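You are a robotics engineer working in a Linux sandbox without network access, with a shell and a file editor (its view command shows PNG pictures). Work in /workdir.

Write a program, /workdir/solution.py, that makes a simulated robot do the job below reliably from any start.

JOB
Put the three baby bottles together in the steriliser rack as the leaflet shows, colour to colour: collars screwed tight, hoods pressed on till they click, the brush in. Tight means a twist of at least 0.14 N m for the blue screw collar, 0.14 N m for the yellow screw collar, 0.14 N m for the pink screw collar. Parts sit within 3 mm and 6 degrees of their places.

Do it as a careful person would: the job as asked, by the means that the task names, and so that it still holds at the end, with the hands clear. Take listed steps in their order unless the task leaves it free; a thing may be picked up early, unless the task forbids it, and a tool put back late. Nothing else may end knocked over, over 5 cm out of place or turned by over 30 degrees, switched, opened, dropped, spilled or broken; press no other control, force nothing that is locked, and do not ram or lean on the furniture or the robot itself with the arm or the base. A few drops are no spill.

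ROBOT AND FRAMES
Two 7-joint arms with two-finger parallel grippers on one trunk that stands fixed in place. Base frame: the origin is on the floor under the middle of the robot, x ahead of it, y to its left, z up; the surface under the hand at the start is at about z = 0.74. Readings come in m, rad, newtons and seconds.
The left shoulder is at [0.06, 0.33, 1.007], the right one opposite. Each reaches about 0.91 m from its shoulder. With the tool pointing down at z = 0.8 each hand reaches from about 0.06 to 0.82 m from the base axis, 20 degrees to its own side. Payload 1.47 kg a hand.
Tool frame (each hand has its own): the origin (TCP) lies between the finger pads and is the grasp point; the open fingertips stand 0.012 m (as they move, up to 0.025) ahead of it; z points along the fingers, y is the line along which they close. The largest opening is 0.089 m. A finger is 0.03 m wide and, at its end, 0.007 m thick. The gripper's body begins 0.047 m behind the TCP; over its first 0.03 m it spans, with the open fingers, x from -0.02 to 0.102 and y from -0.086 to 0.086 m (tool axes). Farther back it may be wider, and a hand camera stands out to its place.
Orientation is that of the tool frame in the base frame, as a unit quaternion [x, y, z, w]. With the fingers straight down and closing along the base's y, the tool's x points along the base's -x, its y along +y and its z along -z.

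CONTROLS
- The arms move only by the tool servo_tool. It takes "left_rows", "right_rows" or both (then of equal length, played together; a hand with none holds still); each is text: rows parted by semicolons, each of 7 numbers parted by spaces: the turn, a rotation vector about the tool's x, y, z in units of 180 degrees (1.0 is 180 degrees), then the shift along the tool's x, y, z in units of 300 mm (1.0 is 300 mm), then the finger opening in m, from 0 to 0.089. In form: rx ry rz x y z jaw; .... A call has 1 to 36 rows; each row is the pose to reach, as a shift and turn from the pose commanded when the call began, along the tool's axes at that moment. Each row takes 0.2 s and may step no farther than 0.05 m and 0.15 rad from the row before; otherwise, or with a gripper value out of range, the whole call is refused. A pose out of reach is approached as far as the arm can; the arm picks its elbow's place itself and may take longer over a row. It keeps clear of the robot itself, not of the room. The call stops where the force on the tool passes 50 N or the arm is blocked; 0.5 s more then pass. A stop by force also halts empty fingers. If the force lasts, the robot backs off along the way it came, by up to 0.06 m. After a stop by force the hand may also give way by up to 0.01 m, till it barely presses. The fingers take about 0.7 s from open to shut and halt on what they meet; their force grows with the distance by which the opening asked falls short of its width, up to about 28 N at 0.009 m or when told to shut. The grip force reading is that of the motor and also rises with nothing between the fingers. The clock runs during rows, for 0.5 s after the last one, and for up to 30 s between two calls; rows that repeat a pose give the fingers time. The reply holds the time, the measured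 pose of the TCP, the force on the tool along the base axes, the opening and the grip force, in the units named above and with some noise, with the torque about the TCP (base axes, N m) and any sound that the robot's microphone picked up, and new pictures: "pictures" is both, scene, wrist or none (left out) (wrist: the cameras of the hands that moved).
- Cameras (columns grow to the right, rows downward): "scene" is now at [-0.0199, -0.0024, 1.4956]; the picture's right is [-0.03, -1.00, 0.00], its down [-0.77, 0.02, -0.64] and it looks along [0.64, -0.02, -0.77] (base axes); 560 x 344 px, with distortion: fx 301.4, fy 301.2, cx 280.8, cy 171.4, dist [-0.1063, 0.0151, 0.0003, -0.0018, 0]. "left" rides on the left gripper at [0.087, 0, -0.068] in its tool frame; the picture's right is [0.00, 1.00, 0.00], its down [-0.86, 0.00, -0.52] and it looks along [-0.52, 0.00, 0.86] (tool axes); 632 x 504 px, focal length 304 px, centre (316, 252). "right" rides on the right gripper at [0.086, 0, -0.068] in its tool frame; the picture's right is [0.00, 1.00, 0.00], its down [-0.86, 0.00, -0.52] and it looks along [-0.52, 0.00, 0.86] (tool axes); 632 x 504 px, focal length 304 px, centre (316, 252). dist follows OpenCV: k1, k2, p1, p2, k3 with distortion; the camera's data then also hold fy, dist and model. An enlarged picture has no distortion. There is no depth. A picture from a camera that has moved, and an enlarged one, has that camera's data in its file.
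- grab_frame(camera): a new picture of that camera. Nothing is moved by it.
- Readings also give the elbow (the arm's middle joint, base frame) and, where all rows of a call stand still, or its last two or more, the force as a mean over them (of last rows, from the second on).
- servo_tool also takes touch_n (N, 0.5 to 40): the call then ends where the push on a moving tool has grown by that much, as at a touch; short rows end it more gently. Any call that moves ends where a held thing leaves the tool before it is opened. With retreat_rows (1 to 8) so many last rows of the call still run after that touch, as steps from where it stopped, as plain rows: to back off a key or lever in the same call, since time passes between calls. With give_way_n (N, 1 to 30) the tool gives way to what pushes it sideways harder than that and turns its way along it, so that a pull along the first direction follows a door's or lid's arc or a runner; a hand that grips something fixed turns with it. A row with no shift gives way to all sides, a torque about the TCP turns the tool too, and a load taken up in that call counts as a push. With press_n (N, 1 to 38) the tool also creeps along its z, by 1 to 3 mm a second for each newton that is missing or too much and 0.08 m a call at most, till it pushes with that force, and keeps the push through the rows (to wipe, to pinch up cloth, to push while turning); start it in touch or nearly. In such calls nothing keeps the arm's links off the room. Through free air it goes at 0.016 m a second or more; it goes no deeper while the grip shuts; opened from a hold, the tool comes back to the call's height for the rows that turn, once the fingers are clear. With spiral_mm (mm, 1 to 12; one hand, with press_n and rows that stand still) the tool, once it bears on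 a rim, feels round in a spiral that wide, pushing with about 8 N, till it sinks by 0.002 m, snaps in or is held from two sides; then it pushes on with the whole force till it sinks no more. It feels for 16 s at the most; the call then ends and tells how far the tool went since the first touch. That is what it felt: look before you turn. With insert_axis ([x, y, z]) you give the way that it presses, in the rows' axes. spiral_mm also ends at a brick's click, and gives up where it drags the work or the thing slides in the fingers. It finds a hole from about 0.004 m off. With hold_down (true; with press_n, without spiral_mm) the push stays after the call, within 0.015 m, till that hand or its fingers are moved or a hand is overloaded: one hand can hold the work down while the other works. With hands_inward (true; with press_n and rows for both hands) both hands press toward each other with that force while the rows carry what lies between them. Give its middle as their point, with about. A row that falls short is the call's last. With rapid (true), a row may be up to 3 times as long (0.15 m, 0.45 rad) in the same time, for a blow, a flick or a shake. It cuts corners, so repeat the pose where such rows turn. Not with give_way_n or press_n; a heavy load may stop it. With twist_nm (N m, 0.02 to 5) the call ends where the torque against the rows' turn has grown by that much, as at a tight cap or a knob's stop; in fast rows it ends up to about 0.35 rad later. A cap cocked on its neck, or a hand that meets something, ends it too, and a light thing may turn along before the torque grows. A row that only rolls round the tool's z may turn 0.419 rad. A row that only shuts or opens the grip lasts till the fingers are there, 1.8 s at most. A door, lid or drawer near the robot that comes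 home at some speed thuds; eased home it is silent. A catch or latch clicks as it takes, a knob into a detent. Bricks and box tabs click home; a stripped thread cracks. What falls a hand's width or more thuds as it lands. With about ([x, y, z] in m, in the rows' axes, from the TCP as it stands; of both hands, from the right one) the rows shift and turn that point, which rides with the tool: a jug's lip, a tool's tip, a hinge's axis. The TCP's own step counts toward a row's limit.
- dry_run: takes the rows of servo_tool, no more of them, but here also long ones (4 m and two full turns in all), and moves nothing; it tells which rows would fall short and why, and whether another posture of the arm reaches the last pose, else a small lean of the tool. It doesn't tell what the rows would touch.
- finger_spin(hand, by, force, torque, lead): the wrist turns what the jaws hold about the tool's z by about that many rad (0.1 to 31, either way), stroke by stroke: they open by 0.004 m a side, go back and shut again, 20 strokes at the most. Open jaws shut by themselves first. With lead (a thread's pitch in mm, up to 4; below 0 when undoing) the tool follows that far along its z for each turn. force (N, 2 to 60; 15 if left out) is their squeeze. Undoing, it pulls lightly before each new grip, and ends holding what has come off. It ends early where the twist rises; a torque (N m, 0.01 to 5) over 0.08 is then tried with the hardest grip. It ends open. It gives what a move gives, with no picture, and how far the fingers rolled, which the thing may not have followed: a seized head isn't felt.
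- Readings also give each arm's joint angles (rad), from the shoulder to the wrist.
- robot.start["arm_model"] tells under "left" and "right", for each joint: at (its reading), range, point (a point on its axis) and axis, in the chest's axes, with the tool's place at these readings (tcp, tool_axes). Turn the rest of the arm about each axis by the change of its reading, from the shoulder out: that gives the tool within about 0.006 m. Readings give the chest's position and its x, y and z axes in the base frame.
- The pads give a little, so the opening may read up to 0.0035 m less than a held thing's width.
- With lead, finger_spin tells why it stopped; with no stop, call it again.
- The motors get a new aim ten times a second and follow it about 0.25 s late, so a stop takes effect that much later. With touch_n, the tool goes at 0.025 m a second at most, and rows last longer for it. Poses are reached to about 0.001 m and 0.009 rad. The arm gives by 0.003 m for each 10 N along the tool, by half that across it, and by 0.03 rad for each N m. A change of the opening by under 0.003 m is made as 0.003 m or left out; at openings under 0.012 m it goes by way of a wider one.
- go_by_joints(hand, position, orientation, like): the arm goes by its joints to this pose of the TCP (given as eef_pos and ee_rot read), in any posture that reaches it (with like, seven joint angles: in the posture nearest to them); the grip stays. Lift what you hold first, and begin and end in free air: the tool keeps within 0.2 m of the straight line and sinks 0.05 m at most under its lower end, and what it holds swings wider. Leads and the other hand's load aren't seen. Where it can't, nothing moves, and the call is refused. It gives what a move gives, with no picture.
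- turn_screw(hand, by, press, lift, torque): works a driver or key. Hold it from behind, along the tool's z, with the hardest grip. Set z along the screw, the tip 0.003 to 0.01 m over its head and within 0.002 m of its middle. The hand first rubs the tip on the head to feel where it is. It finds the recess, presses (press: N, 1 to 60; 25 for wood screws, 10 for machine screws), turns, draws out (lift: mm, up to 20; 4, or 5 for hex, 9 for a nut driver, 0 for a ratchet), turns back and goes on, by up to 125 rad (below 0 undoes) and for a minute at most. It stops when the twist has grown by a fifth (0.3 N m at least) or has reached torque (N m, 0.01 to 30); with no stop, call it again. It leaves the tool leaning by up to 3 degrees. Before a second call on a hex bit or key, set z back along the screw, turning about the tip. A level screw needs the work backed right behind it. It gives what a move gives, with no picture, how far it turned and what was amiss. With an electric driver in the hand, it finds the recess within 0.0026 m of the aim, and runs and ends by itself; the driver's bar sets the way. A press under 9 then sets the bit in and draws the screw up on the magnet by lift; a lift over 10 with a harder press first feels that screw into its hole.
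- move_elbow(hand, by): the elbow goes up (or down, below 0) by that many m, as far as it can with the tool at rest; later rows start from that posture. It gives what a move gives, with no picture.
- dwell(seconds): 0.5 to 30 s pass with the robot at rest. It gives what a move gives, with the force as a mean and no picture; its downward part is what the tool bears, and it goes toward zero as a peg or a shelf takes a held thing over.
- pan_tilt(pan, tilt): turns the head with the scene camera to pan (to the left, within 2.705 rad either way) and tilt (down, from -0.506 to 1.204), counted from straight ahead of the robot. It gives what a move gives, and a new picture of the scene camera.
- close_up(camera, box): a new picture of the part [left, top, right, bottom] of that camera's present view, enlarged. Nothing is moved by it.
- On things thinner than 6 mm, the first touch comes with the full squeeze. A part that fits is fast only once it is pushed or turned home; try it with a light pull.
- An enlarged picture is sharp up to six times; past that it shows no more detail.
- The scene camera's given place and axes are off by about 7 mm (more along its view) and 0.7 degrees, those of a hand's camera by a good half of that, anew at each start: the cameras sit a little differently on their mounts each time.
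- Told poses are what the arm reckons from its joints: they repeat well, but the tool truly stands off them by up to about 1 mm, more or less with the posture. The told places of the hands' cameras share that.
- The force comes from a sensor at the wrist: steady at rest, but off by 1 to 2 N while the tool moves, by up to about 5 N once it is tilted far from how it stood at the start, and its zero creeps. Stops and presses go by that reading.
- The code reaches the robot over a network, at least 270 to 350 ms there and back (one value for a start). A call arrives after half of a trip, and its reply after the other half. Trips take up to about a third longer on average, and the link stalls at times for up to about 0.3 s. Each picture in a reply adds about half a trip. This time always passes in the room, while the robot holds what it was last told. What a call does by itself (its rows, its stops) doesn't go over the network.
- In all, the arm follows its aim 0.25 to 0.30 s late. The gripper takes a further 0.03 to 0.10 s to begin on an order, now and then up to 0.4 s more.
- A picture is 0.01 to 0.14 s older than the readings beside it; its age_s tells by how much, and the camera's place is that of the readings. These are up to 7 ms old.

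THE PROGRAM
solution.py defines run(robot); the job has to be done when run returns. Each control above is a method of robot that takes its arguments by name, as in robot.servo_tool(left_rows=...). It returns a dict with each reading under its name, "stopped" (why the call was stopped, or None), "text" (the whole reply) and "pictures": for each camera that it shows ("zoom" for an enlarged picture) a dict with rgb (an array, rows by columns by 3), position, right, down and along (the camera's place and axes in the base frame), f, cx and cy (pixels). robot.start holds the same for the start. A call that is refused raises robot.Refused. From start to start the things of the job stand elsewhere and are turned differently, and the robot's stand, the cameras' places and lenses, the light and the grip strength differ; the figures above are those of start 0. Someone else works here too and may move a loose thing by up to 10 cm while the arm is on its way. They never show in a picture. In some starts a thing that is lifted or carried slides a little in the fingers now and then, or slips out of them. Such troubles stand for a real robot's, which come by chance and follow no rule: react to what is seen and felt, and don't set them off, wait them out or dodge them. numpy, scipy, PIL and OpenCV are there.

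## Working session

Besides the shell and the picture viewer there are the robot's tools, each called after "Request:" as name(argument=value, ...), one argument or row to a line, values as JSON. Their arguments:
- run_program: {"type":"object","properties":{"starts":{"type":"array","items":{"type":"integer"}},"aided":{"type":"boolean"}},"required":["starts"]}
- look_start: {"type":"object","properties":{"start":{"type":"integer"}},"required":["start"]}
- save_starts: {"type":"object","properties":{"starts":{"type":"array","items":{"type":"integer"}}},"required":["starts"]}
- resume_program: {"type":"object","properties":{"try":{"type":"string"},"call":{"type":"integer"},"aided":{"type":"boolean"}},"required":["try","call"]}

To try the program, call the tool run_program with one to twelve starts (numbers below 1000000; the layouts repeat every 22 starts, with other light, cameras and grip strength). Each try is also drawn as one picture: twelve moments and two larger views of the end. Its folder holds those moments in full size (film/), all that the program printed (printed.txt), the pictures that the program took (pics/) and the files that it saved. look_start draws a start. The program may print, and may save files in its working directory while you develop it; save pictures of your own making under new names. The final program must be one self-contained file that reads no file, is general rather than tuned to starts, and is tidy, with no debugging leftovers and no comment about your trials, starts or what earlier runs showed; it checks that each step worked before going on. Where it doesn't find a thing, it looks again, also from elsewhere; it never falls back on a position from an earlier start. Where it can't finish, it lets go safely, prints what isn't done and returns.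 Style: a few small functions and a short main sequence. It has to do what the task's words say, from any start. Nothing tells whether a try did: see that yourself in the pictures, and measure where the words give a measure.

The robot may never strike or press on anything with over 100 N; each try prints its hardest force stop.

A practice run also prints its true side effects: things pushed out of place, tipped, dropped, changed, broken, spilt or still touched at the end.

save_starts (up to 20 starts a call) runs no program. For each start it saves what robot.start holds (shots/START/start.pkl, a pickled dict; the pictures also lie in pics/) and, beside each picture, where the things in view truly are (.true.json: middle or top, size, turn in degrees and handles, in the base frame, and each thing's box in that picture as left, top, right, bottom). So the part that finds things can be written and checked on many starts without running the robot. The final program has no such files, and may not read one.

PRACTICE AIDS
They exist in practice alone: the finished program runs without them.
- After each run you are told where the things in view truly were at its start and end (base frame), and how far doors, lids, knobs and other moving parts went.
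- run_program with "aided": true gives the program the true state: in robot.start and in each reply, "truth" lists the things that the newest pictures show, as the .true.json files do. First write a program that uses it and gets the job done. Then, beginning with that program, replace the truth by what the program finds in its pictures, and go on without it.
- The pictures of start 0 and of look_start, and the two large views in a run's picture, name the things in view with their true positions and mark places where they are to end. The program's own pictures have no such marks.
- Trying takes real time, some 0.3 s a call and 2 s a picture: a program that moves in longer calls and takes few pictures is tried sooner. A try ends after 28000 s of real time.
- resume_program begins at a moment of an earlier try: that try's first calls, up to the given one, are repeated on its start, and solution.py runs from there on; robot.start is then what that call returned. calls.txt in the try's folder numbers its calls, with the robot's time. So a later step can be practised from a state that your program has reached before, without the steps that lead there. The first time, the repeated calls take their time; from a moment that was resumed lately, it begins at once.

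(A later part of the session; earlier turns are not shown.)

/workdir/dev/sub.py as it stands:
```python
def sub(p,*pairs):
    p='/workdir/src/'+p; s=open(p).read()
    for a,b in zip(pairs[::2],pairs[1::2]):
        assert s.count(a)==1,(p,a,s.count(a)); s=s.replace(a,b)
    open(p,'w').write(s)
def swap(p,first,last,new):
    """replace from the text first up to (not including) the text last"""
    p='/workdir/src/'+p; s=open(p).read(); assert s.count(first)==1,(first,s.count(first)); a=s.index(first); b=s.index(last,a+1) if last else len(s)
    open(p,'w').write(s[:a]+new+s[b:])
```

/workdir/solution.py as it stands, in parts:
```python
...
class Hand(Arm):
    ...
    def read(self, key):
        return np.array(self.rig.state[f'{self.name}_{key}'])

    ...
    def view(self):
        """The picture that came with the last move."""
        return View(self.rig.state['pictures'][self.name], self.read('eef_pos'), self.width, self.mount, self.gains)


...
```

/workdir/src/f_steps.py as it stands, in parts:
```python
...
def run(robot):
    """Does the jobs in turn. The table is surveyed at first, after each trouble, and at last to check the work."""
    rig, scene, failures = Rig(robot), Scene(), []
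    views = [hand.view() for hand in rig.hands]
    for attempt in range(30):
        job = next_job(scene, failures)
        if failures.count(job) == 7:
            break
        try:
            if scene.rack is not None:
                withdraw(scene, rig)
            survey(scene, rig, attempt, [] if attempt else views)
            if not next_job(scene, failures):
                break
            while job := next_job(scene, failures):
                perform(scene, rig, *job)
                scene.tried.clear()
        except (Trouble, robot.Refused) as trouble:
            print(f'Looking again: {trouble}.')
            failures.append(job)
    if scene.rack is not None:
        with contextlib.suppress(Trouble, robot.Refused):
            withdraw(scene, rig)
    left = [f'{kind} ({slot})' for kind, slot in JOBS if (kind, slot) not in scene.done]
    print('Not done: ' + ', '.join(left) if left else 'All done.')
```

```bash
cd /workdir; (echo "import glob;RUNS=sorted(glob.glob('/workdir/runs/064*'))"; cat dev/screws.py)|src/py; (echo "PATS=['064*']"; cat dev/teats3.py) | python3; ./sm 064 | grep "TROUBLE\|---"
```

```text
064_start148 16 y -14 M0.00 F0.7  | p 711 M0.59 F0.8 7:57 | b 697 M0.25 F0.9 7:54 | y 703 M0.24 F0.8 7:59
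064_start152 20 y 707 M0.26 F0.6 7:60 | p 706 M0.25 F0.6 7:58 | b 708 M0.25 F0.5 7:64
064_start153 21 y 716 M0.57 F0.7 7:67 | p 705 M0.23 F0.6 7:58 | b 712 M0.24 F0.8 7:59
064_start156 2 y 702 M0.24 F0.9 7:57 | p 699 M0.24 F0.5 7:51 | b 707 M0.25 F0.9 7:65
064_start159 5 y 698 M0.22 F0.5 7:48 | p 707 M0.23 F0.4 7:60 | b 710 M0.28 F0.5 7:60
064_start160 6 y 709 M0.24 F0.6 7:60 | p 706 M0.23 F0.6 7:56 | b 720 M0.40 F0.4 7:73
064_start164 10 y 709 M0.27 F0.4 7:63 | p 703 M0.25 F0.4 7:57 | b 707 M0.26 F0.3 7:61
064_start166 12 y 705 M0.50 F0.6 7:53 | p 700 M0.25 F0.7 7:56 | b 708 M0.22 F0.9 7:63
064_start167 13 y 10 M0.02 F0.7  | p 710 M0.25 F0.2 7:63 | b 708 M0.24 F0.3 7:59 | y 699 M0.23 F0.5 7:53
064_start168 14 y 708 M0.25 F0.4 7:61 | p 711 M0.25 F0.5 7:63 | b 704 M0.25 F0.6 7:68
064_start173 19 y 712 M0.26 F0.9 7:60 | p 708 M0.26 F0.7 7:60 | b 701 M0.24 F0.5 7:57
064_start177 1 y 707 M0.23 F0.4 7:57 | p 704 M0.22 F0.5 7:57 | b 699 M0.21 F0.5 7:58
[-14.1644  -5.341    3.4824 594.2536 702.0684 706.9313 708.7945 720.0991]
36 fails 0.0
0 10 n 27 fail 0.0 short<5: 0 off rms [0.7 0.4] mean [ 0.2 -0. ] tilt 0.7
10 25 n 7 fail 0.0 short<5: 0 off rms [0.6 0.6] mean [ 0.2 -0. ] tilt 0.6
85 180 n 2 fail 0.0 short<5: 0 off rms [0.7 0.6] mean [0.2 0.6] tilt 4.5
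short 11 13 n 21 fail 0.0 w 0.0215 off 0.6 tilt 0.9
short 13 14 n 15 fail 0.0 w 0.0208 off 0.9 tilt 0.9
3 064_start159 #204 x -1.6 y -0.5 short 13.6 3 0 0.0208 
5 064_start156 #151 x 0.1 y -0.2 short 12.9 3 0 0.0208 
100 064_start166 #164 x -0.5 y 0.5 short 12.9 6 0 0.0208 
100 064_start177 #149 x 0.8 y 0.7 short 13.5 3 0 0.0208 
--- runs/064_start148 refused 1 offposture 0 OOR 4
#102 TROUBLE there is no way to handle the vent
#140 TROUBLE the part does not sit in its place
#208 TROUBLE the fingers cannot get at the teat
#232 TROUBLE the teat had to be moved first
#325 TROUBLE the yellow hood had to be moved first
--- runs/064_start152 refused 0 offposture 0 OOR 0
#178 TROUBLE the teat had to be moved first
--- runs/064_start153 refused 0 offposture 0 OOR 0
#202 TROUBLE the pink collar is not where it was
--- runs/064_start156 refused 0 offposture 0 OOR 0
--- runs/064_start159 refused 0 offposture 0 OOR 0
#115 TROUBLE the part does not sit in its place
#165 TROUBLE the teat is not where it was
--- runs/064_start160 refused 0 offposture 0 OOR 0
#184 TROUBLE the yellow collar is not where it was
--- runs/064_start164 refused 0 offposture 0 OOR 2
#51 TROUBLE the pink bottle had to be moved first
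#80 TROUBLE the fingers cannot get at the pink bottle
#430 TROUBLE the blue hood is not where it was
--- runs/064_start166 refused 0 offposture 0 OOR 0
#395 TROUBLE stopped in row 4 (left hand): the held thing left the tool; the commanded pose is now the measured one
--- runs/064_start167 refused 0 offposture 0 OOR 0
#52 TROUBLE the pink bottle had to be moved first
#192 TROUBLE the teat had to be moved first
#273 TROUBLE the blue hood had to be moved first
#430 TROUBLE the yellow hood is not where it was
--- runs/064_start168 refused 0 offposture 0 OOR 0
#183 TROUBLE the teat had to be moved first
--- runs/064_start173 refused 1 offposture 0 OOR 0
#419 TROUBLE the blue hood had to be moved first
--- runs/064_start177 refused 0 offposture 0 OOR 0
#180 TROUBLE the teat had to be moved first
```

```bash
cd /workdir; ./t3 064_start148 88 103 170 | grep -v "held vent"; echo ...; ./t3 064_start148 203 232 170;  echo; ./t3 064_start164 38 95 170 | grep -v "held\|bottle n=[34]"
```

```text
#88 {pic,l7} p=[0.5019,-0.0261,0.9772] F=[0.9,0.3,0.2] w=0.0496 
 way left cost=0.9 w=0.017 slant=0 tilt=0 p=[0.5402 0.0514 0.905 ]
#89 go_by {left} p=[0.54,0.0517,1.0252] F=[0.1,-0.3,0.0] w=0.0496 
#90 {pic,l2} p=[0.5398,0.0514,1.0249] F=[0.1,-0.2,0.1] w=0.0264 
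 fit121 vent n=1 was=0.40 score=0.84 d=[-0. 2.2 -0.6] rot=0.0 err=[-0.8 0.6 -0.6] tilt 0.0/0
#91 {pic,l3,T6} p=[0.5399,0.0533,0.9489] F=[0.2,-0.2,0.2] w=0.0264 
 fit122 vent n=2 was=0.86 score=0.88 d=[ 0.8 -0.7 1.6] rot=0.0 err=[-0. -0.1 1. ] tilt 0.0/0
#92 {l2,T6} p=[0.5408,0.0531,0.9058] F=[-0.1,-0.3,0.1] w=0.0264 
#93 {l1} p=[0.5408,0.0531,0.906] F=[-0.2,-0.1,0.5] w=0.0172 
#94 {l7,T6} p=[0.5414,0.0528,0.9058] F=[0.2,-0.2,0.8] w=0.0172 stopped in row 7: TOUCH
#95 {l1} p=[0.5414,0.0527,0.9058] F=[0.2,-0.3,0.4] w=0.0272 
#96 {pic,l7} p=[0.5414,0.0527,1.0256] F=[-0.1,0.0,0.4] w=0.0272 
 fit123 vent n=1 was=0.49 score=0.83 d=[ 0.8 1.6 -0.5] rot=0.1 err=[-1. -0. -0.5] tilt 0.1/0
 fit124 vent n=1 was=0.49 score=0.83 d=[ 3.8 -1.7 4.5] rot=6.9 err=[ 2. -3.3 4.5] tilt 6.9/0
 == vent pink #96
 way left cost=4.2 w=0.040 slant=90 tilt=15 p=[0.733 0.1364 0.7896]
#97 go_by {left} p=[0.7159,0.146,0.9068] F=[0.6,0.1,0.6] w=0.0272 
#98 {pic,l2} p=[0.7156,0.1462,0.9067] F=[0.0,-0.3,0.2] w=0.05 
 fit125 vent n=1 was=0.44 score=0.75 d=[1.6 0.3 1.2] rot=2.0 err=[-0.3 -0.5 3.7] tilt 73.5/74
#99 {pic,l3,T6} p=[0.7228,0.1432,0.8345] F=[0.0,-0.2,0.3] w=0.05 
 fit126 vent n=2 was=0.75 score=0.78 d=[-0.1 0. -0.8] rot=0.5 err=[-0.4 -0.4 2.9] tilt 74.0/74
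#100 {l2,T6} p=[0.7331,0.1375,0.7876] F=[0.3,-0.3,0.3] w=0.05 
#101 {l1} p=[0.7328,0.1378,0.7877] F=[0.0,0.0,0.9] w=0.0384 
#102 {pic,l4} p=[0.7329,0.138,0.8373] F=[-0.1,0.2,0.1] w=0.0384 
 TROUBLE there is no way to handle the vent
 way left cost=1.6 w=0.040 slant=93 tilt=26 p=[0.7297 0.1308 0.7912]
#103 {l2} p=[0.7281,0.1387,0.8867] F=[0.2,0.1,-0.3] w=0.0384 
...
#203 {l1} p=[0.5418,-0.0413,0.9226] F=[-0.3,0.2,0.9] w=0.0399 
#204 {pic,l7} p=[0.5425,-0.0413,1.0427] F=[-0.6,0.0,-0.3] w=0.0399 
 fit313 teat n=1 was=0.41 score=0.58 d=[-1.1 0.8 -0.5] rot=0.1 err=[-0.8 0.2 -0.5] tilt 0.1/0
 fit314 teat n=1 was=0.41 score=0.58 d=[-1.8 1.3 -2.4] rot=1.6 err=[-1.5 0.7 -2.4] tilt 1.6/0
 == teat blue #204
#205 go_by {left} p=[0.785,0.3999,0.9013] F=[-0.1,0.2,0.4] w=0.0399 
#206 {pic,l2} p=[0.785,0.3998,0.901] F=[-0.2,-0.3,0.2] w=0.0399 
 fit315 teat n=1 was=0.71 score=0.80 d=[4.4 1.9 3.3] rot=10.5 err=[5.1 0.4 5.1] tilt 30.1/22
#207 {pic,l3,T6} p=[0.794,0.4024,0.8661] F=[-0.3,-0.5,0.3] w=0.0399 left hand out of reach,approached as far as the arm can: row 2 (row 2: the arm is stretched; short by 
 fit316 teat n=2 was=0.80 score=0.81 d=[ 0.1 -0.4 0.2] rot=1.9 err=[5.2 0. 5.3] tilt 29.8/22
#208 {l2,T6} p=[0.793,0.4021,0.8627] F=[-0.3,0.2,0.3] w=0.0399 left hand out of reach,approached as far as the arm can: row 1 (row 1: the arm is stretched; short by 0.043
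 TROUBLE the fingers cannot get at the teat
#209 {l1} p=[0.7929,0.4021,0.8626] F=[-0.3,0.2,0.2] w=0.05 
#210 {pic,l7} p=[0.79,0.4021,0.8821] F=[-0.2,-0.2,-0.1] w=0.05 left hand out of reach,approached as far as the arm can: row 2 (row 2: the arm is stretched; short by 0.02 
#211 {pic,l5} p=[0.7878,0.4018,0.8914] F=[-0.8,0.0,0.4] w=0.05 left hand out of reach,approached as far as the arm can: row 1 (row 1: the arm is stretched; short by 0.011
#212 go_by {left} p=[0.2995,0.4622,1.06] F=[-0.6,0.1,0.2] w=0.05 
 fit317 teat n=4 was=0.75 score=0.89 d=[-1.2 0.1 2.5] rot=0.1 err=[-0.1 -0. 2.5] tilt 0.1/0
 fit318 teat n=4 was=0.75 score=0.90 d=[-1.5 -0. 2.4] rot=1.3 err=[-0.5 -0.2 2.4] tilt 1.3/0
 fit319 teat n=4 was=0.37 score=0.81 d=[-1.5 -2.2 1.3] rot=0.2 err=[-0.9 -0.4 1.3] tilt 0.2/0
 fit320 teat n=4 was=0.37 score=0.82 d=[-1.8 -2.2 1.5] rot=1.3 err=[-1.1 -0.4 1.5] tilt 1.3/0
 fit321 vent n=4 was=0.86 score=0.92 d=[ 0.1 -0.1 1.8] rot=0.0 err=[ 0.4 -0.2 1.8] tilt 0.0/0
 fit322 vent n=4 was=0.86 score=0.92 d=[0.5 0. 1.9] rot=1.0 err=[ 0.8 -0.1 1.9] tilt 1.0/0
 survey #218 rack [0.5427 0.0538 0.76 ] 7 loose; 9 done
 == teat blue #218
#219 go_by {right} p=[0.2996,-0.3581,1.0599] F=[0.0,0.2,-0.3] w=0.0887 
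#220 go_by {left} p=[0.7725,0.4355,0.9105] F=[0.0,-0.2,0.1] w=0.0887 
#221 {pic,l2} p=[0.7724,0.4352,0.9108] F=[-0.1,0.1,0.2] w=0.0213 
 fit323 teat n=1 was=0.38 score=0.78 d=[-1.4 1.5 -0.1] rot=4.0 err=[-0.6 0. 1. ] tilt 24.1/22
#222 {pic,l3,T6} p=[0.7865,0.4232,0.841] F=[-0.7,-0.2,0.4] w=0.0213 
 fit324 teat n=2 was=0.83 score=0.85 d=[-0. -0.1 0.3] rot=1.7 err=[-0.7 -0.1 1.2] tilt 25.6/22
#223 {l2,T6} p=[0.8011,0.4053,0.7994] F=[-0.2,0.2,0.8] w=0.0213 
#224 {l1} p=[0.8017,0.4065,0.8012] F=[1.6,1.4,3.3] w=0.0083 
#225 {pic,l4} p=[0.8005,0.4057,0.8496] F=[-0.4,-0.1,0.3] w=0.0083 
 fit325 held teat n=1 was=0.37 score=0.66 d=[ 5. -3.3 -4.4] rot=5.0 err=[ 5.2 -3. -3.9] tilt 21.4/22
 way left cost=0.7 w=0.011 slant=40 tilt=40 p=[0.3922 0.3834 0.7963]
#226 {l2} p=[0.7704,0.3988,0.9228] F=[-1.3,0.2,-1.1] w=0.0083 
#227 go_by {left} p=[0.4316,0.4152,0.9251] F=[-0.7,0.3,-0.3] w=0.0083 
#228 {pic,l2,T6} p=[0.4319,0.4153,0.8974] F=[-0.7,0.0,0.5] w=0.0083 
 fit329 held teat n=1 was=0.64 score=0.69 d=[0.3 0.1 0.2] rot=0.1 err=[-4.1 -5. -2.6] tilt 0.1/0
#229 {l3,T6} p=[0.3912,0.3826,0.816] F=[-0.7,0.2,-0.4] w=0.0083 
#230 {l1,T6} p=[0.3922,0.3834,0.7939] F=[-0.9,-0.3,0.6] w=0.0083 stopped in row 1: TOUCH
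#231 {l1} p=[0.3922,0.3833,0.7938] F=[-0.7,-0.3,-0.2] w=0.0213 
#232 {pic,l7} p=[0.4313,0.4152,0.8955] F=[-0.6,-0.4,0.2] w=0.0213 
 TROUBLE the teat had to be moved first

#38 go_by {left} p=[0.2994,0.4619,1.0604] F=[0.2,0.0,0.1] w=0.0648 
#39 go_by {right} p=[0.8093,-0.2494,0.9378] F=[0.0,0.0,0.5] w=0.0324 
#40 {pic,r3} p=[0.8215,-0.2491,0.8875] F=[0.0,0.1,0.0] w=0.0652 
 fit49 pink bottle n=1 was=0.74 score=0.90 d=[-1.2 -0.2 0. ] rot=1.6 err=[-1.6 -0.5 0.8] tilt 91.1/90
#41 {pic,r3,T6} p=[0.8388,-0.2414,0.8196] F=[-0.1,-0.1,0.0] w=0.0652 
 fit50 pink bottle n=2 was=0.92 score=0.94 d=[ 0.2 0.1 -0.6] rot=0.3 err=[-1.4 -0.4 0.2] tilt 90.8/90
#42 {r2,T6} p=[0.8602,-0.2304,0.7801] F=[-0.3,-0.2,0.2] w=0.0652 
#43 {r1} p=[0.86,-0.2304,0.78] F=[-0.2,-0.1,0.1] w=0.054 
#44 {pic,r4} p=[0.8606,-0.2306,0.8306] F=[-0.1,-0.1,-0.4] w=0.054 
 way right cost=1.0 w=0.055 slant=119 tilt=30 p=[ 0.3859 -0.1993 0.7802]
#45 {r4} p=[0.7971,-0.2334,0.981] F=[-0.1,0.2,0.0] w=0.054 
#46 go_by {right} p=[0.4098,-0.2303,0.981] F=[0.3,-0.3,-0.3] w=0.054 
#47 {pic,r3,T6} p=[0.4096,-0.2308,0.8894] F=[0.0,-0.5,0.0] w=0.054 
#48 {r3,T6} p=[0.3857,-0.1991,0.8001] F=[-0.1,-0.3,0.0] w=0.054 
#49 {r1,T6} p=[0.3859,-0.1993,0.7805] F=[-0.1,-0.4,0.8] w=0.054 stopped in row 1: TOUCH
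#50 {r1} p=[0.3859,-0.1993,0.7805] F=[-0.2,-0.4,0.3] w=0.0652 
#51 {pic,r7} p=[0.4103,-0.2308,0.89] F=[-0.2,-0.5,0.3] w=0.0652 
 TROUBLE the pink bottle had to be moved first
#52 {r1} p=[0.4104,-0.2302,0.9153] F=[-0.2,-0.3,0.5] w=0.0652 
#53 go_by {right} p=[0.3,-0.3581,1.06] F=[-0.1,-0.2,0.2] w=0.0652 
 survey #59 rack [0.5432 0.0525 0.76 ] 14 loose; 2 done
 == bottle blue #59
 way right cost=0.4 w=0.055 slant=15 tilt=15 p=[ 0.6923 -0.2589 0.8304]
#60 go_by {left} p=[0.3,0.4618,1.0601] F=[-0.1,0.1,-0.2] w=0.0887 
#61 go_by {right} p=[0.6718,-0.3431,0.9476] F=[-0.1,-0.2,0.0] w=0.0887 
#62 {pic,r2} p=[0.6718,-0.3439,0.9476] F=[0.0,-0.1,0.0] w=0.0648 
 fit59 blue bottle n=1 was=0.81 score=0.83 d=[-0.2 0.3 0. ] rot=0.0 err=[-0.1 0.4 -0.2] tilt 0.0/0
#63 {r2} p=[0.6711,-0.2581,0.9474] F=[0.2,0.0,0.2] w=0.0648 
#64 {pic,r3,T6} p=[0.6804,-0.2589,0.8736] F=[-0.1,-0.2,0.2] w=0.0648 
 fit60 blue bottle n=2 was=0.83 score=0.83 d=[ 0. -0. 0.] rot=0.0 err=[-0.1 0.4 -0.2] tilt 0.0/0
#65 {r2,T6} p=[0.6917,-0.2586,0.8306] F=[-0.1,-0.1,0.3] w=0.0648 
#66 {r1} p=[0.6916,-0.2586,0.8306] F=[0.1,-0.2,0.2] w=0.0544 
#67 {pic,r4} p=[0.6916,-0.2585,0.8809] F=[0.1,0.0,-0.4] w=0.0544 
 way right cost=0.1 w=0.055 slant=15 tilt=15 p=[0.5416 0.1458 0.8381]
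#68 {r3} p=[0.6917,-0.2585,1.0059] F=[0.0,-0.3,-0.5] w=0.0544 
#69 go_by {right} p=[0.53,0.1306,1.0054] F=[-0.1,-0.2,-0.3] w=0.0544 
#70 {pic,r3,T6} p=[0.5328,0.1386,0.9497] F=[0.2,-0.6,-0.2] w=0.0544 
 fit65 yellow bottle n=1 was=0.79 score=0.81 d=[-0.3 0.1 -0.1] rot=0.0 err=[-1.1 -0.3 -0.1] tilt 0.0/0
#71 {pic,r3,T6} p=[0.5415,0.1453,0.8759] F=[0.2,-0.2,-0.3] w=0.0544 
 fit70 yellow bottle n=2 was=0.78 score=0.80 d=[-0.4 0.2 -0.2] rot=0.0 err=[-1.5 -0.1 -0.2] tilt 0.0/0
#72 {r1,T6} p=[0.5415,0.1454,0.8759] F=[0.1,-0.3,-0.4] w=0.0544 
#73 {r25,T6} p=[0.5414,0.1459,0.8385] F=[-0.5,-0.8,3.5] w=0.0544 
#74 {r1} p=[0.5414,0.1458,0.8384] F=[0.1,-0.4,0.1] w=0.0644 
#75 {pic,r7} p=[0.5277,0.1298,0.9526] F=[0.1,-0.2,0.0] w=0.0644 
 fit71 blue bottle n=1 was=0.00 score=0.00 d=[0. 0. 0.] rot=0.0 err=[-0.5 0.9 0. ] tilt 0.0/0
 fit72 blue bottle n=1 was=0.00 score=0.00 d=[0. 0. 0.] rot=0.0 err=[-0.5 0.9 0. ] tilt 0.0/0
 == bottle pink #75
 way left cost=3.1 w=0.055 slant=45 tilt=45 p=[ 0.3666 -0.1699 0.773 ]
#76 go_by {right} p=[0.3001,-0.3581,1.06] F=[0.2,-0.1,0.1] w=0.0644 
#77 go_by {left} p=[0.3395,-0.121,0.97] F=[0.5,0.5,0.8] w=0.0887 
#78 {pic,l4} p=[0.3385,-0.1212,0.8695] F=[-0.3,0.0,0.2] w=0.0648 
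 fit73 pink bottle n=1 was=0.83 score=0.87 d=[ 0.7 -0.8 -0.9] rot=2.0 err=[ 0.6 -1.7 -0.9] tilt 91.5/90
#79 {pic,l3,T6} p=[0.3398,-0.122,0.8661] F=[-0.1,0.0,0.2] w=0.0648 left hand out of reach,approached as far as the arm can: row 1 (row 1: joint 1 at its end (1 is at the 
 fit74 pink bottle n=2 was=0.89 score=0.90 d=[-0.1 -0. -0.1] rot=0.0 err=[ 0.5 -1.7 -1. ] tilt 91.5/90
#80 {l3,T6} p=[0.3401,-0.1222,0.8647] F=[0.2,0.0,0.3] w=0.0648 left hand out of reach,approached as far as the arm can: row 1 (row 1: joint 1 at its end (1 is at the shou
 TROUBLE the fingers cannot get at the pink bottle
#81 {l1} p=[0.34,-0.1221,0.8647] F=[0.0,0.0,0.3] w=0.0749 
#82 {pic,l7} p=[0.3121,-0.0729,0.9611] F=[-0.1,0.0,0.4] w=0.0749 
#83 go_by {left} p=[0.3002,0.4618,1.0599] F=[0.0,0.3,0.1] w=0.0749 
 survey #89 rack [0.5427 0.0522 0.76 ] 13 loose; 3 done
 == bottle pink #89
 way right cost=4.2 w=0.055 slant=60 tilt=30 p=[ 0.3673 -0.1712 0.7736]
#90 go_by {left} p=[0.2999,0.4625,1.0601] F=[-0.2,0.3,0.2] w=0.0887 
#91 go_by {right} p=[0.3476,-0.1365,0.8832] F=[0.0,-0.2,0.0] w=0.0884 
#92 {pic,r2} p=[0.3476,-0.1366,0.8832] F=[0.0,-0.3,0.0] w=0.0644 
 fit79 pink bottle n=1 was=0.54 score=0.84 d=[ 0.6 -0.7 0.5] rot=0.4 err=[ 0.5 -1.7 0.2] tilt 90.2/90
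#93 {pic,r3,T6} p=[0.3563,-0.1526,0.8129] F=[0.1,-0.2,0.0] w=0.0644 
 fit80 pink bottle n=2 was=0.84 score=0.85 d=[-0.3 0.6 0.3] rot=0.2 err=[ 0.1 -1.1 0.5] tilt 90.0/90
#94 {r2,T6} p=[0.3691,-0.1735,0.7731] F=[0.0,-0.3,0.2] w=0.0644 
#95 {r1} p=[0.3691,-0.1732,0.7733] F=[-0.1,-0.2,0.1] w=0.054 
```

```bash
cd /workdir; python3 - <<'E'
exec(open('/workdir/dev/sub.py').read())
sub('f_steps.py','''    views = [hand.view() for hand in rig.hands]
    for attempt in range(30):
''','''    views = [hand.view() for hand in rig.hands]
    troubles = Trouble, robot.Refused, np.linalg.LinAlgError
    for attempt in range(30):
''','except (Trouble, robot.Refused) as trouble:','except troubles as trouble:','contextlib.suppress(Trouble, robot.Refused)','contextlib.suppress(*troubles)')
E
src/build; sed -n '/def shows/,/^def fitted/p' solution.py; tail -32 solution.py; awk 'length>120' solution.py | wc -l; grep -n "open(\|pickle\|truth\|print(\|import " solution.py; grep -n -i "start [0-9]\|trial\|earlier run\|debug" solution.py
python3 - <<'E'
import ast,re,collections
src=open('/workdir/solution.py').read(); t=ast.parse(src)
words=collections.Counter(re.findall(r'[A-Za-z_]\w*',src))
names=[n.name for n in ast.walk(t) if isinstance(n,(ast.FunctionDef,ast.ClassDef))]+[x.id for n in t.body if isinstance(n,ast.Assign) for tt in n.targets for x in ast.walk(tt) if isinstance(x,ast.Name)]
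print('unused',[n for n in names if words[n]<2]); print(len(src.split('\n')),'lines; longest functions',sorted(((n.end_lineno-n.lineno+1,n.name) for n in ast.walk(t) if isinstance(n,ast.FunctionDef)),reverse=True)[:6])
E
```

```text
1574 lines
    def shows(self, points, part=None):
        """Which of the points, those of the part, lie in the picture and before every screen and every other thing."""
        u = self.pixel(points)
        shown = ((u > 5) & (u < self.size - 5)).all(1)
        for pose, boxes in self.screens:
            shown &= ~hidden(carry(inv(pose), self.eye), carry(inv(pose), points), boxes)
        for thing in self.things if part else []:
            inside = thing.shape.radius <= part.shape.radius and part.middle[2] < thing.top < part.top + .01
            if not inside or norm((thing.middle - part.middle)[:2]) > .02:
                shown &= ~hidden(*(carry(inv(thing.pose), p) @ OCTAGON for p in (self.eye, points)), thing.shape.prisms)
        return shown


def outline(part, shape, view):
    """The outline of a coloured layer of the part in a view: points, outward normals and lengths in pixels."""
    mesh = carry(part.pose, shape.mesh)
    u = view.pixel(mesh)
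    low, high = (np.clip(c, 0, view.size).astype(int) for c in (u.min((0, 1)) - 4, u.max((0, 1)) + 5))
    facing = ((carry(inv(part.pose), view.eye) - shape.faces) * shape.normals).sum(-1) > 0
    front = facing & shape.coloured[:, None]
    if (high - low).min() < 6 or not front.any() or part.end_on(view.eye):
        return np.zeros((0, 3)), np.zeros((0, 2)), np.zeros(0)
    drawn, a = np.zeros((high - low)[::-1], np.uint8), ((u - low - .5) * 16).astype(np.int32)
    b = np.roll(a, -1, 1)
    for faces, shade in (front, 255), (facing & shape.white[:, None], 128):
        for quad in np.stack([a[:-1], b[:-1], b[1:], a[1:]], 2)[faces]:
            cv2.fillConvexPoly(drawn, quad, shade, cv2.LINE_8, 4)
    rims, flanks = np.diff(front, axis=0, prepend=False, append=False), front != np.roll(front, 1, 1)
    starts, ends = np.vstack([mesh[rims], mesh[:-1][flanks]]), np.vstack([np.roll(mesh, -1, 1)[rims], mesh[1:][flanks]])
    points, n = (starts + ends) / 2, (view.pixel(ends) - view.pixel(starts))[:, ::-1] * [1, -1]
    length = norm(n, axis=1) + 1e-9
    n /= length[:, None]
    side = sample(drawn, view.pixel(points)[:, None] - low + n[:, None] * [[-1.8], [1.8]]) @ [1., -1.]
    keep = (np.abs(side) > 180) & (length > .3) & view.shows(points, part)
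    return points[keep], n[keep] * np.sign(side[keep, None]), length[keep]


Edges = namedtuple('Edges', 'view points normals length miss found scale')


def edges(parts, views, reach, tints=True):
    """For each part and view, how far outside the outline the colour's edge lies (miss), searched within reach."""
    for part, view in itertools.product(parts, views):
        layers = part.shape.layers if tints and lean(part.pose) < 1 else [part.shape]
        points, n, length = map(np.concatenate, zip(*(outline(part, layer, view) for layer in layers)))
        if len(points):
            scale = view.focal / ((points.mean(0) - view.eye) @ view.axes[:, 2])
            span = np.clip(reach * scale, 3, 40)
            offsets = np.arange(-span - 2, span + 2.01, .5)
            lines = view.pixel(points)[:, None] + n[:, None] * offsets[:, None]
            glancing = part.kind == 'bottle' and part.end_on(view.eye, .55)  # its bands look pale from there
            mask = sample((view.faint if glancing else view.masks)[part.colour], lines) / 255
            rgb, offsets = sample(view.rgb, lines), offsets[4:-4]
            if len(part.shape.layers) > 1:
                tint = rgb @ np.cos(np.radians(np.mean(HUES[part.colour][:2]) - np.array([0, 120, 240])))
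                gain = np.maximum(tint[:, 3:-5] - tint[:, 5:-3], 0) * (tint[:, :-8] > 0)
            else:
                gain = norm(rgb[:, 5:-3] - rgb[:, 3:-5], axis=2) * np.maximum(mask[:, :-8] - mask[:, 8:], 0)
            gain /= 1 + (offsets / span) ** 2
            yield Edges(view, points, n, length / scale, (peak(gain, offsets) + .28) / scale, gain.max(1) > .012, scale)


# How far a fit may be expected to shift along and turn about x, y and z, and the reaches of its rounds.
FREE, RESTING = (.01, .01, .01, .3, .3, .3), (.01, .01, .002, .2, .2, .2)
STANDING, SEATED = (.005, .005, .0001, .0002, .0002, .05), (.002, .002, .002, .005, .005, .02)
HELD, SLIPPED = (.001, .0002, .001, .003, .008, .003), (.004, .0003, .004, .005, .12, .005)
STACKED = (.004, .004, .001, .0002, .0002, .03)
COARSE, FINE = (.012, .008, .005), (.005, .003, .002, .0015)
# The agreements that end a search, find a part anew and confirm it where it was expected, and below which it is gone.
CERTAIN, SURE, LIKELY, GONE = .82, .4, .3, .33


def fit(parts, views, doubt, reaches=FINE, about=None):
    """The motion that takes the parts' outlines onto the edges of their colours; doubt counts in the frame about."""
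    about = frame(p=np.mean([part.middle for part in parts], 0)) if about is None else about
    prior, total, motion, axes = np.diag(1 / np.square(doubt)), np.zeros(6), np.eye(4), about[:3, :3].T
    if len(parts) == 1:  # a round part's spin about its own axis does not show, so it is left as it is
        prior[3:, 3:] += np.outer(*[axes @ parts[0].pose[:3, 2]] * 2) * 1e9
    for reach in reaches:
        pivot, rows = carry(motion, about[:3, 3]), [np.zeros((0, 9))]
        for e in edges([part.at(motion @ part.pose) for part in parts], views, reach):
            steps = np.stack([a + 0 * e.points for a in axes] + [np.cross(a, e.points - pivot) for a in axes])
            slopes = ((e.view.pixel(e.points + steps * 1e-4) - e.view.pixel(e.points)) * e.normals).sum(-1) / 1e-4
            noise = np.full(len(e.miss), max(.0003, .5 / e.scale))
            rows.append(np.c_[slopes.T / e.scale, e.miss, e.length * e.found / .004, noise])
        rows, step = np.vstack(rows), np.zeros(6)
        slopes, (miss, weight, noise) = rows[:, :6], rows[:, 6:].T
        for share in (1, .5, .25):
            w = weight / noise ** 2 / (1 + ((miss - slopes @ step) / np.maximum(noise, reach * share)) ** 2) ** 2
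            step = np.linalg.solve(slopes.T * w @ slopes + prior, slopes.T * w @ miss - prior @ total)
        total += step
        motion = frame(turn(step[3:] @ axes), pivot + step[:3] @ axes) @ moved(motion, -pivot)
    return motion


def fitted(part, views, *how):
    elif kind == 'pressing':
        press(scene, rig, slot)
    else:
        assemble(scene, rig, kind, slot)


def run(robot):
    """Does the jobs in turn. The table is surveyed at first, after each trouble, and at last to check the work."""
    rig, scene, failures = Rig(robot), Scene(), []
    views = [hand.view() for hand in rig.hands]
    troubles = Trouble, robot.Refused, np.linalg.LinAlgError
    for attempt in range(30):
        job = next_job(scene, failures)
        if failures.count(job) == 7:
            break
        try:
            if scene.rack is not None:
                withdraw(scene, rig)
            survey(scene, rig, attempt, [] if attempt else views)
            if not next_job(scene, failures):
                break
            while job := next_job(scene, failures):
                perform(scene, rig, *job)
                scene.tried.clear()
        except troubles as trouble:
            print(f'Looking again: {trouble}.')
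            failures.append(job)
    if scene.rack is not None:
        with contextlib.suppress(*troubles):
            withdraw(scene, rig)
    left = [f'{kind} ({slot})' for kind, slot in JOBS if (kind, slot) not in scene.done]
    print('Not done: ' + ', '.join(left) if left else 'All done.')
0
7:import contextlib
8:import copy
9:import itertools
10:from collections import namedtuple
12:import cv2
13:import numpy as np
14:from scipy.optimize import least_squares
15:from scipy.spatial import KDTree
16:from scipy.spatial.transform import Rotation
1568:            print(f'Looking again: {trouble}.')
1574:    print('Not done: ' + ', '.join(left) if left else 'All done.')
unused ['run']
1575 lines; longest functions [(27, 'ways'), (26, 'run'), (25, 'find_mount'), (22, 'screw'), (22, 'reach'), (22, 'outline')]
```

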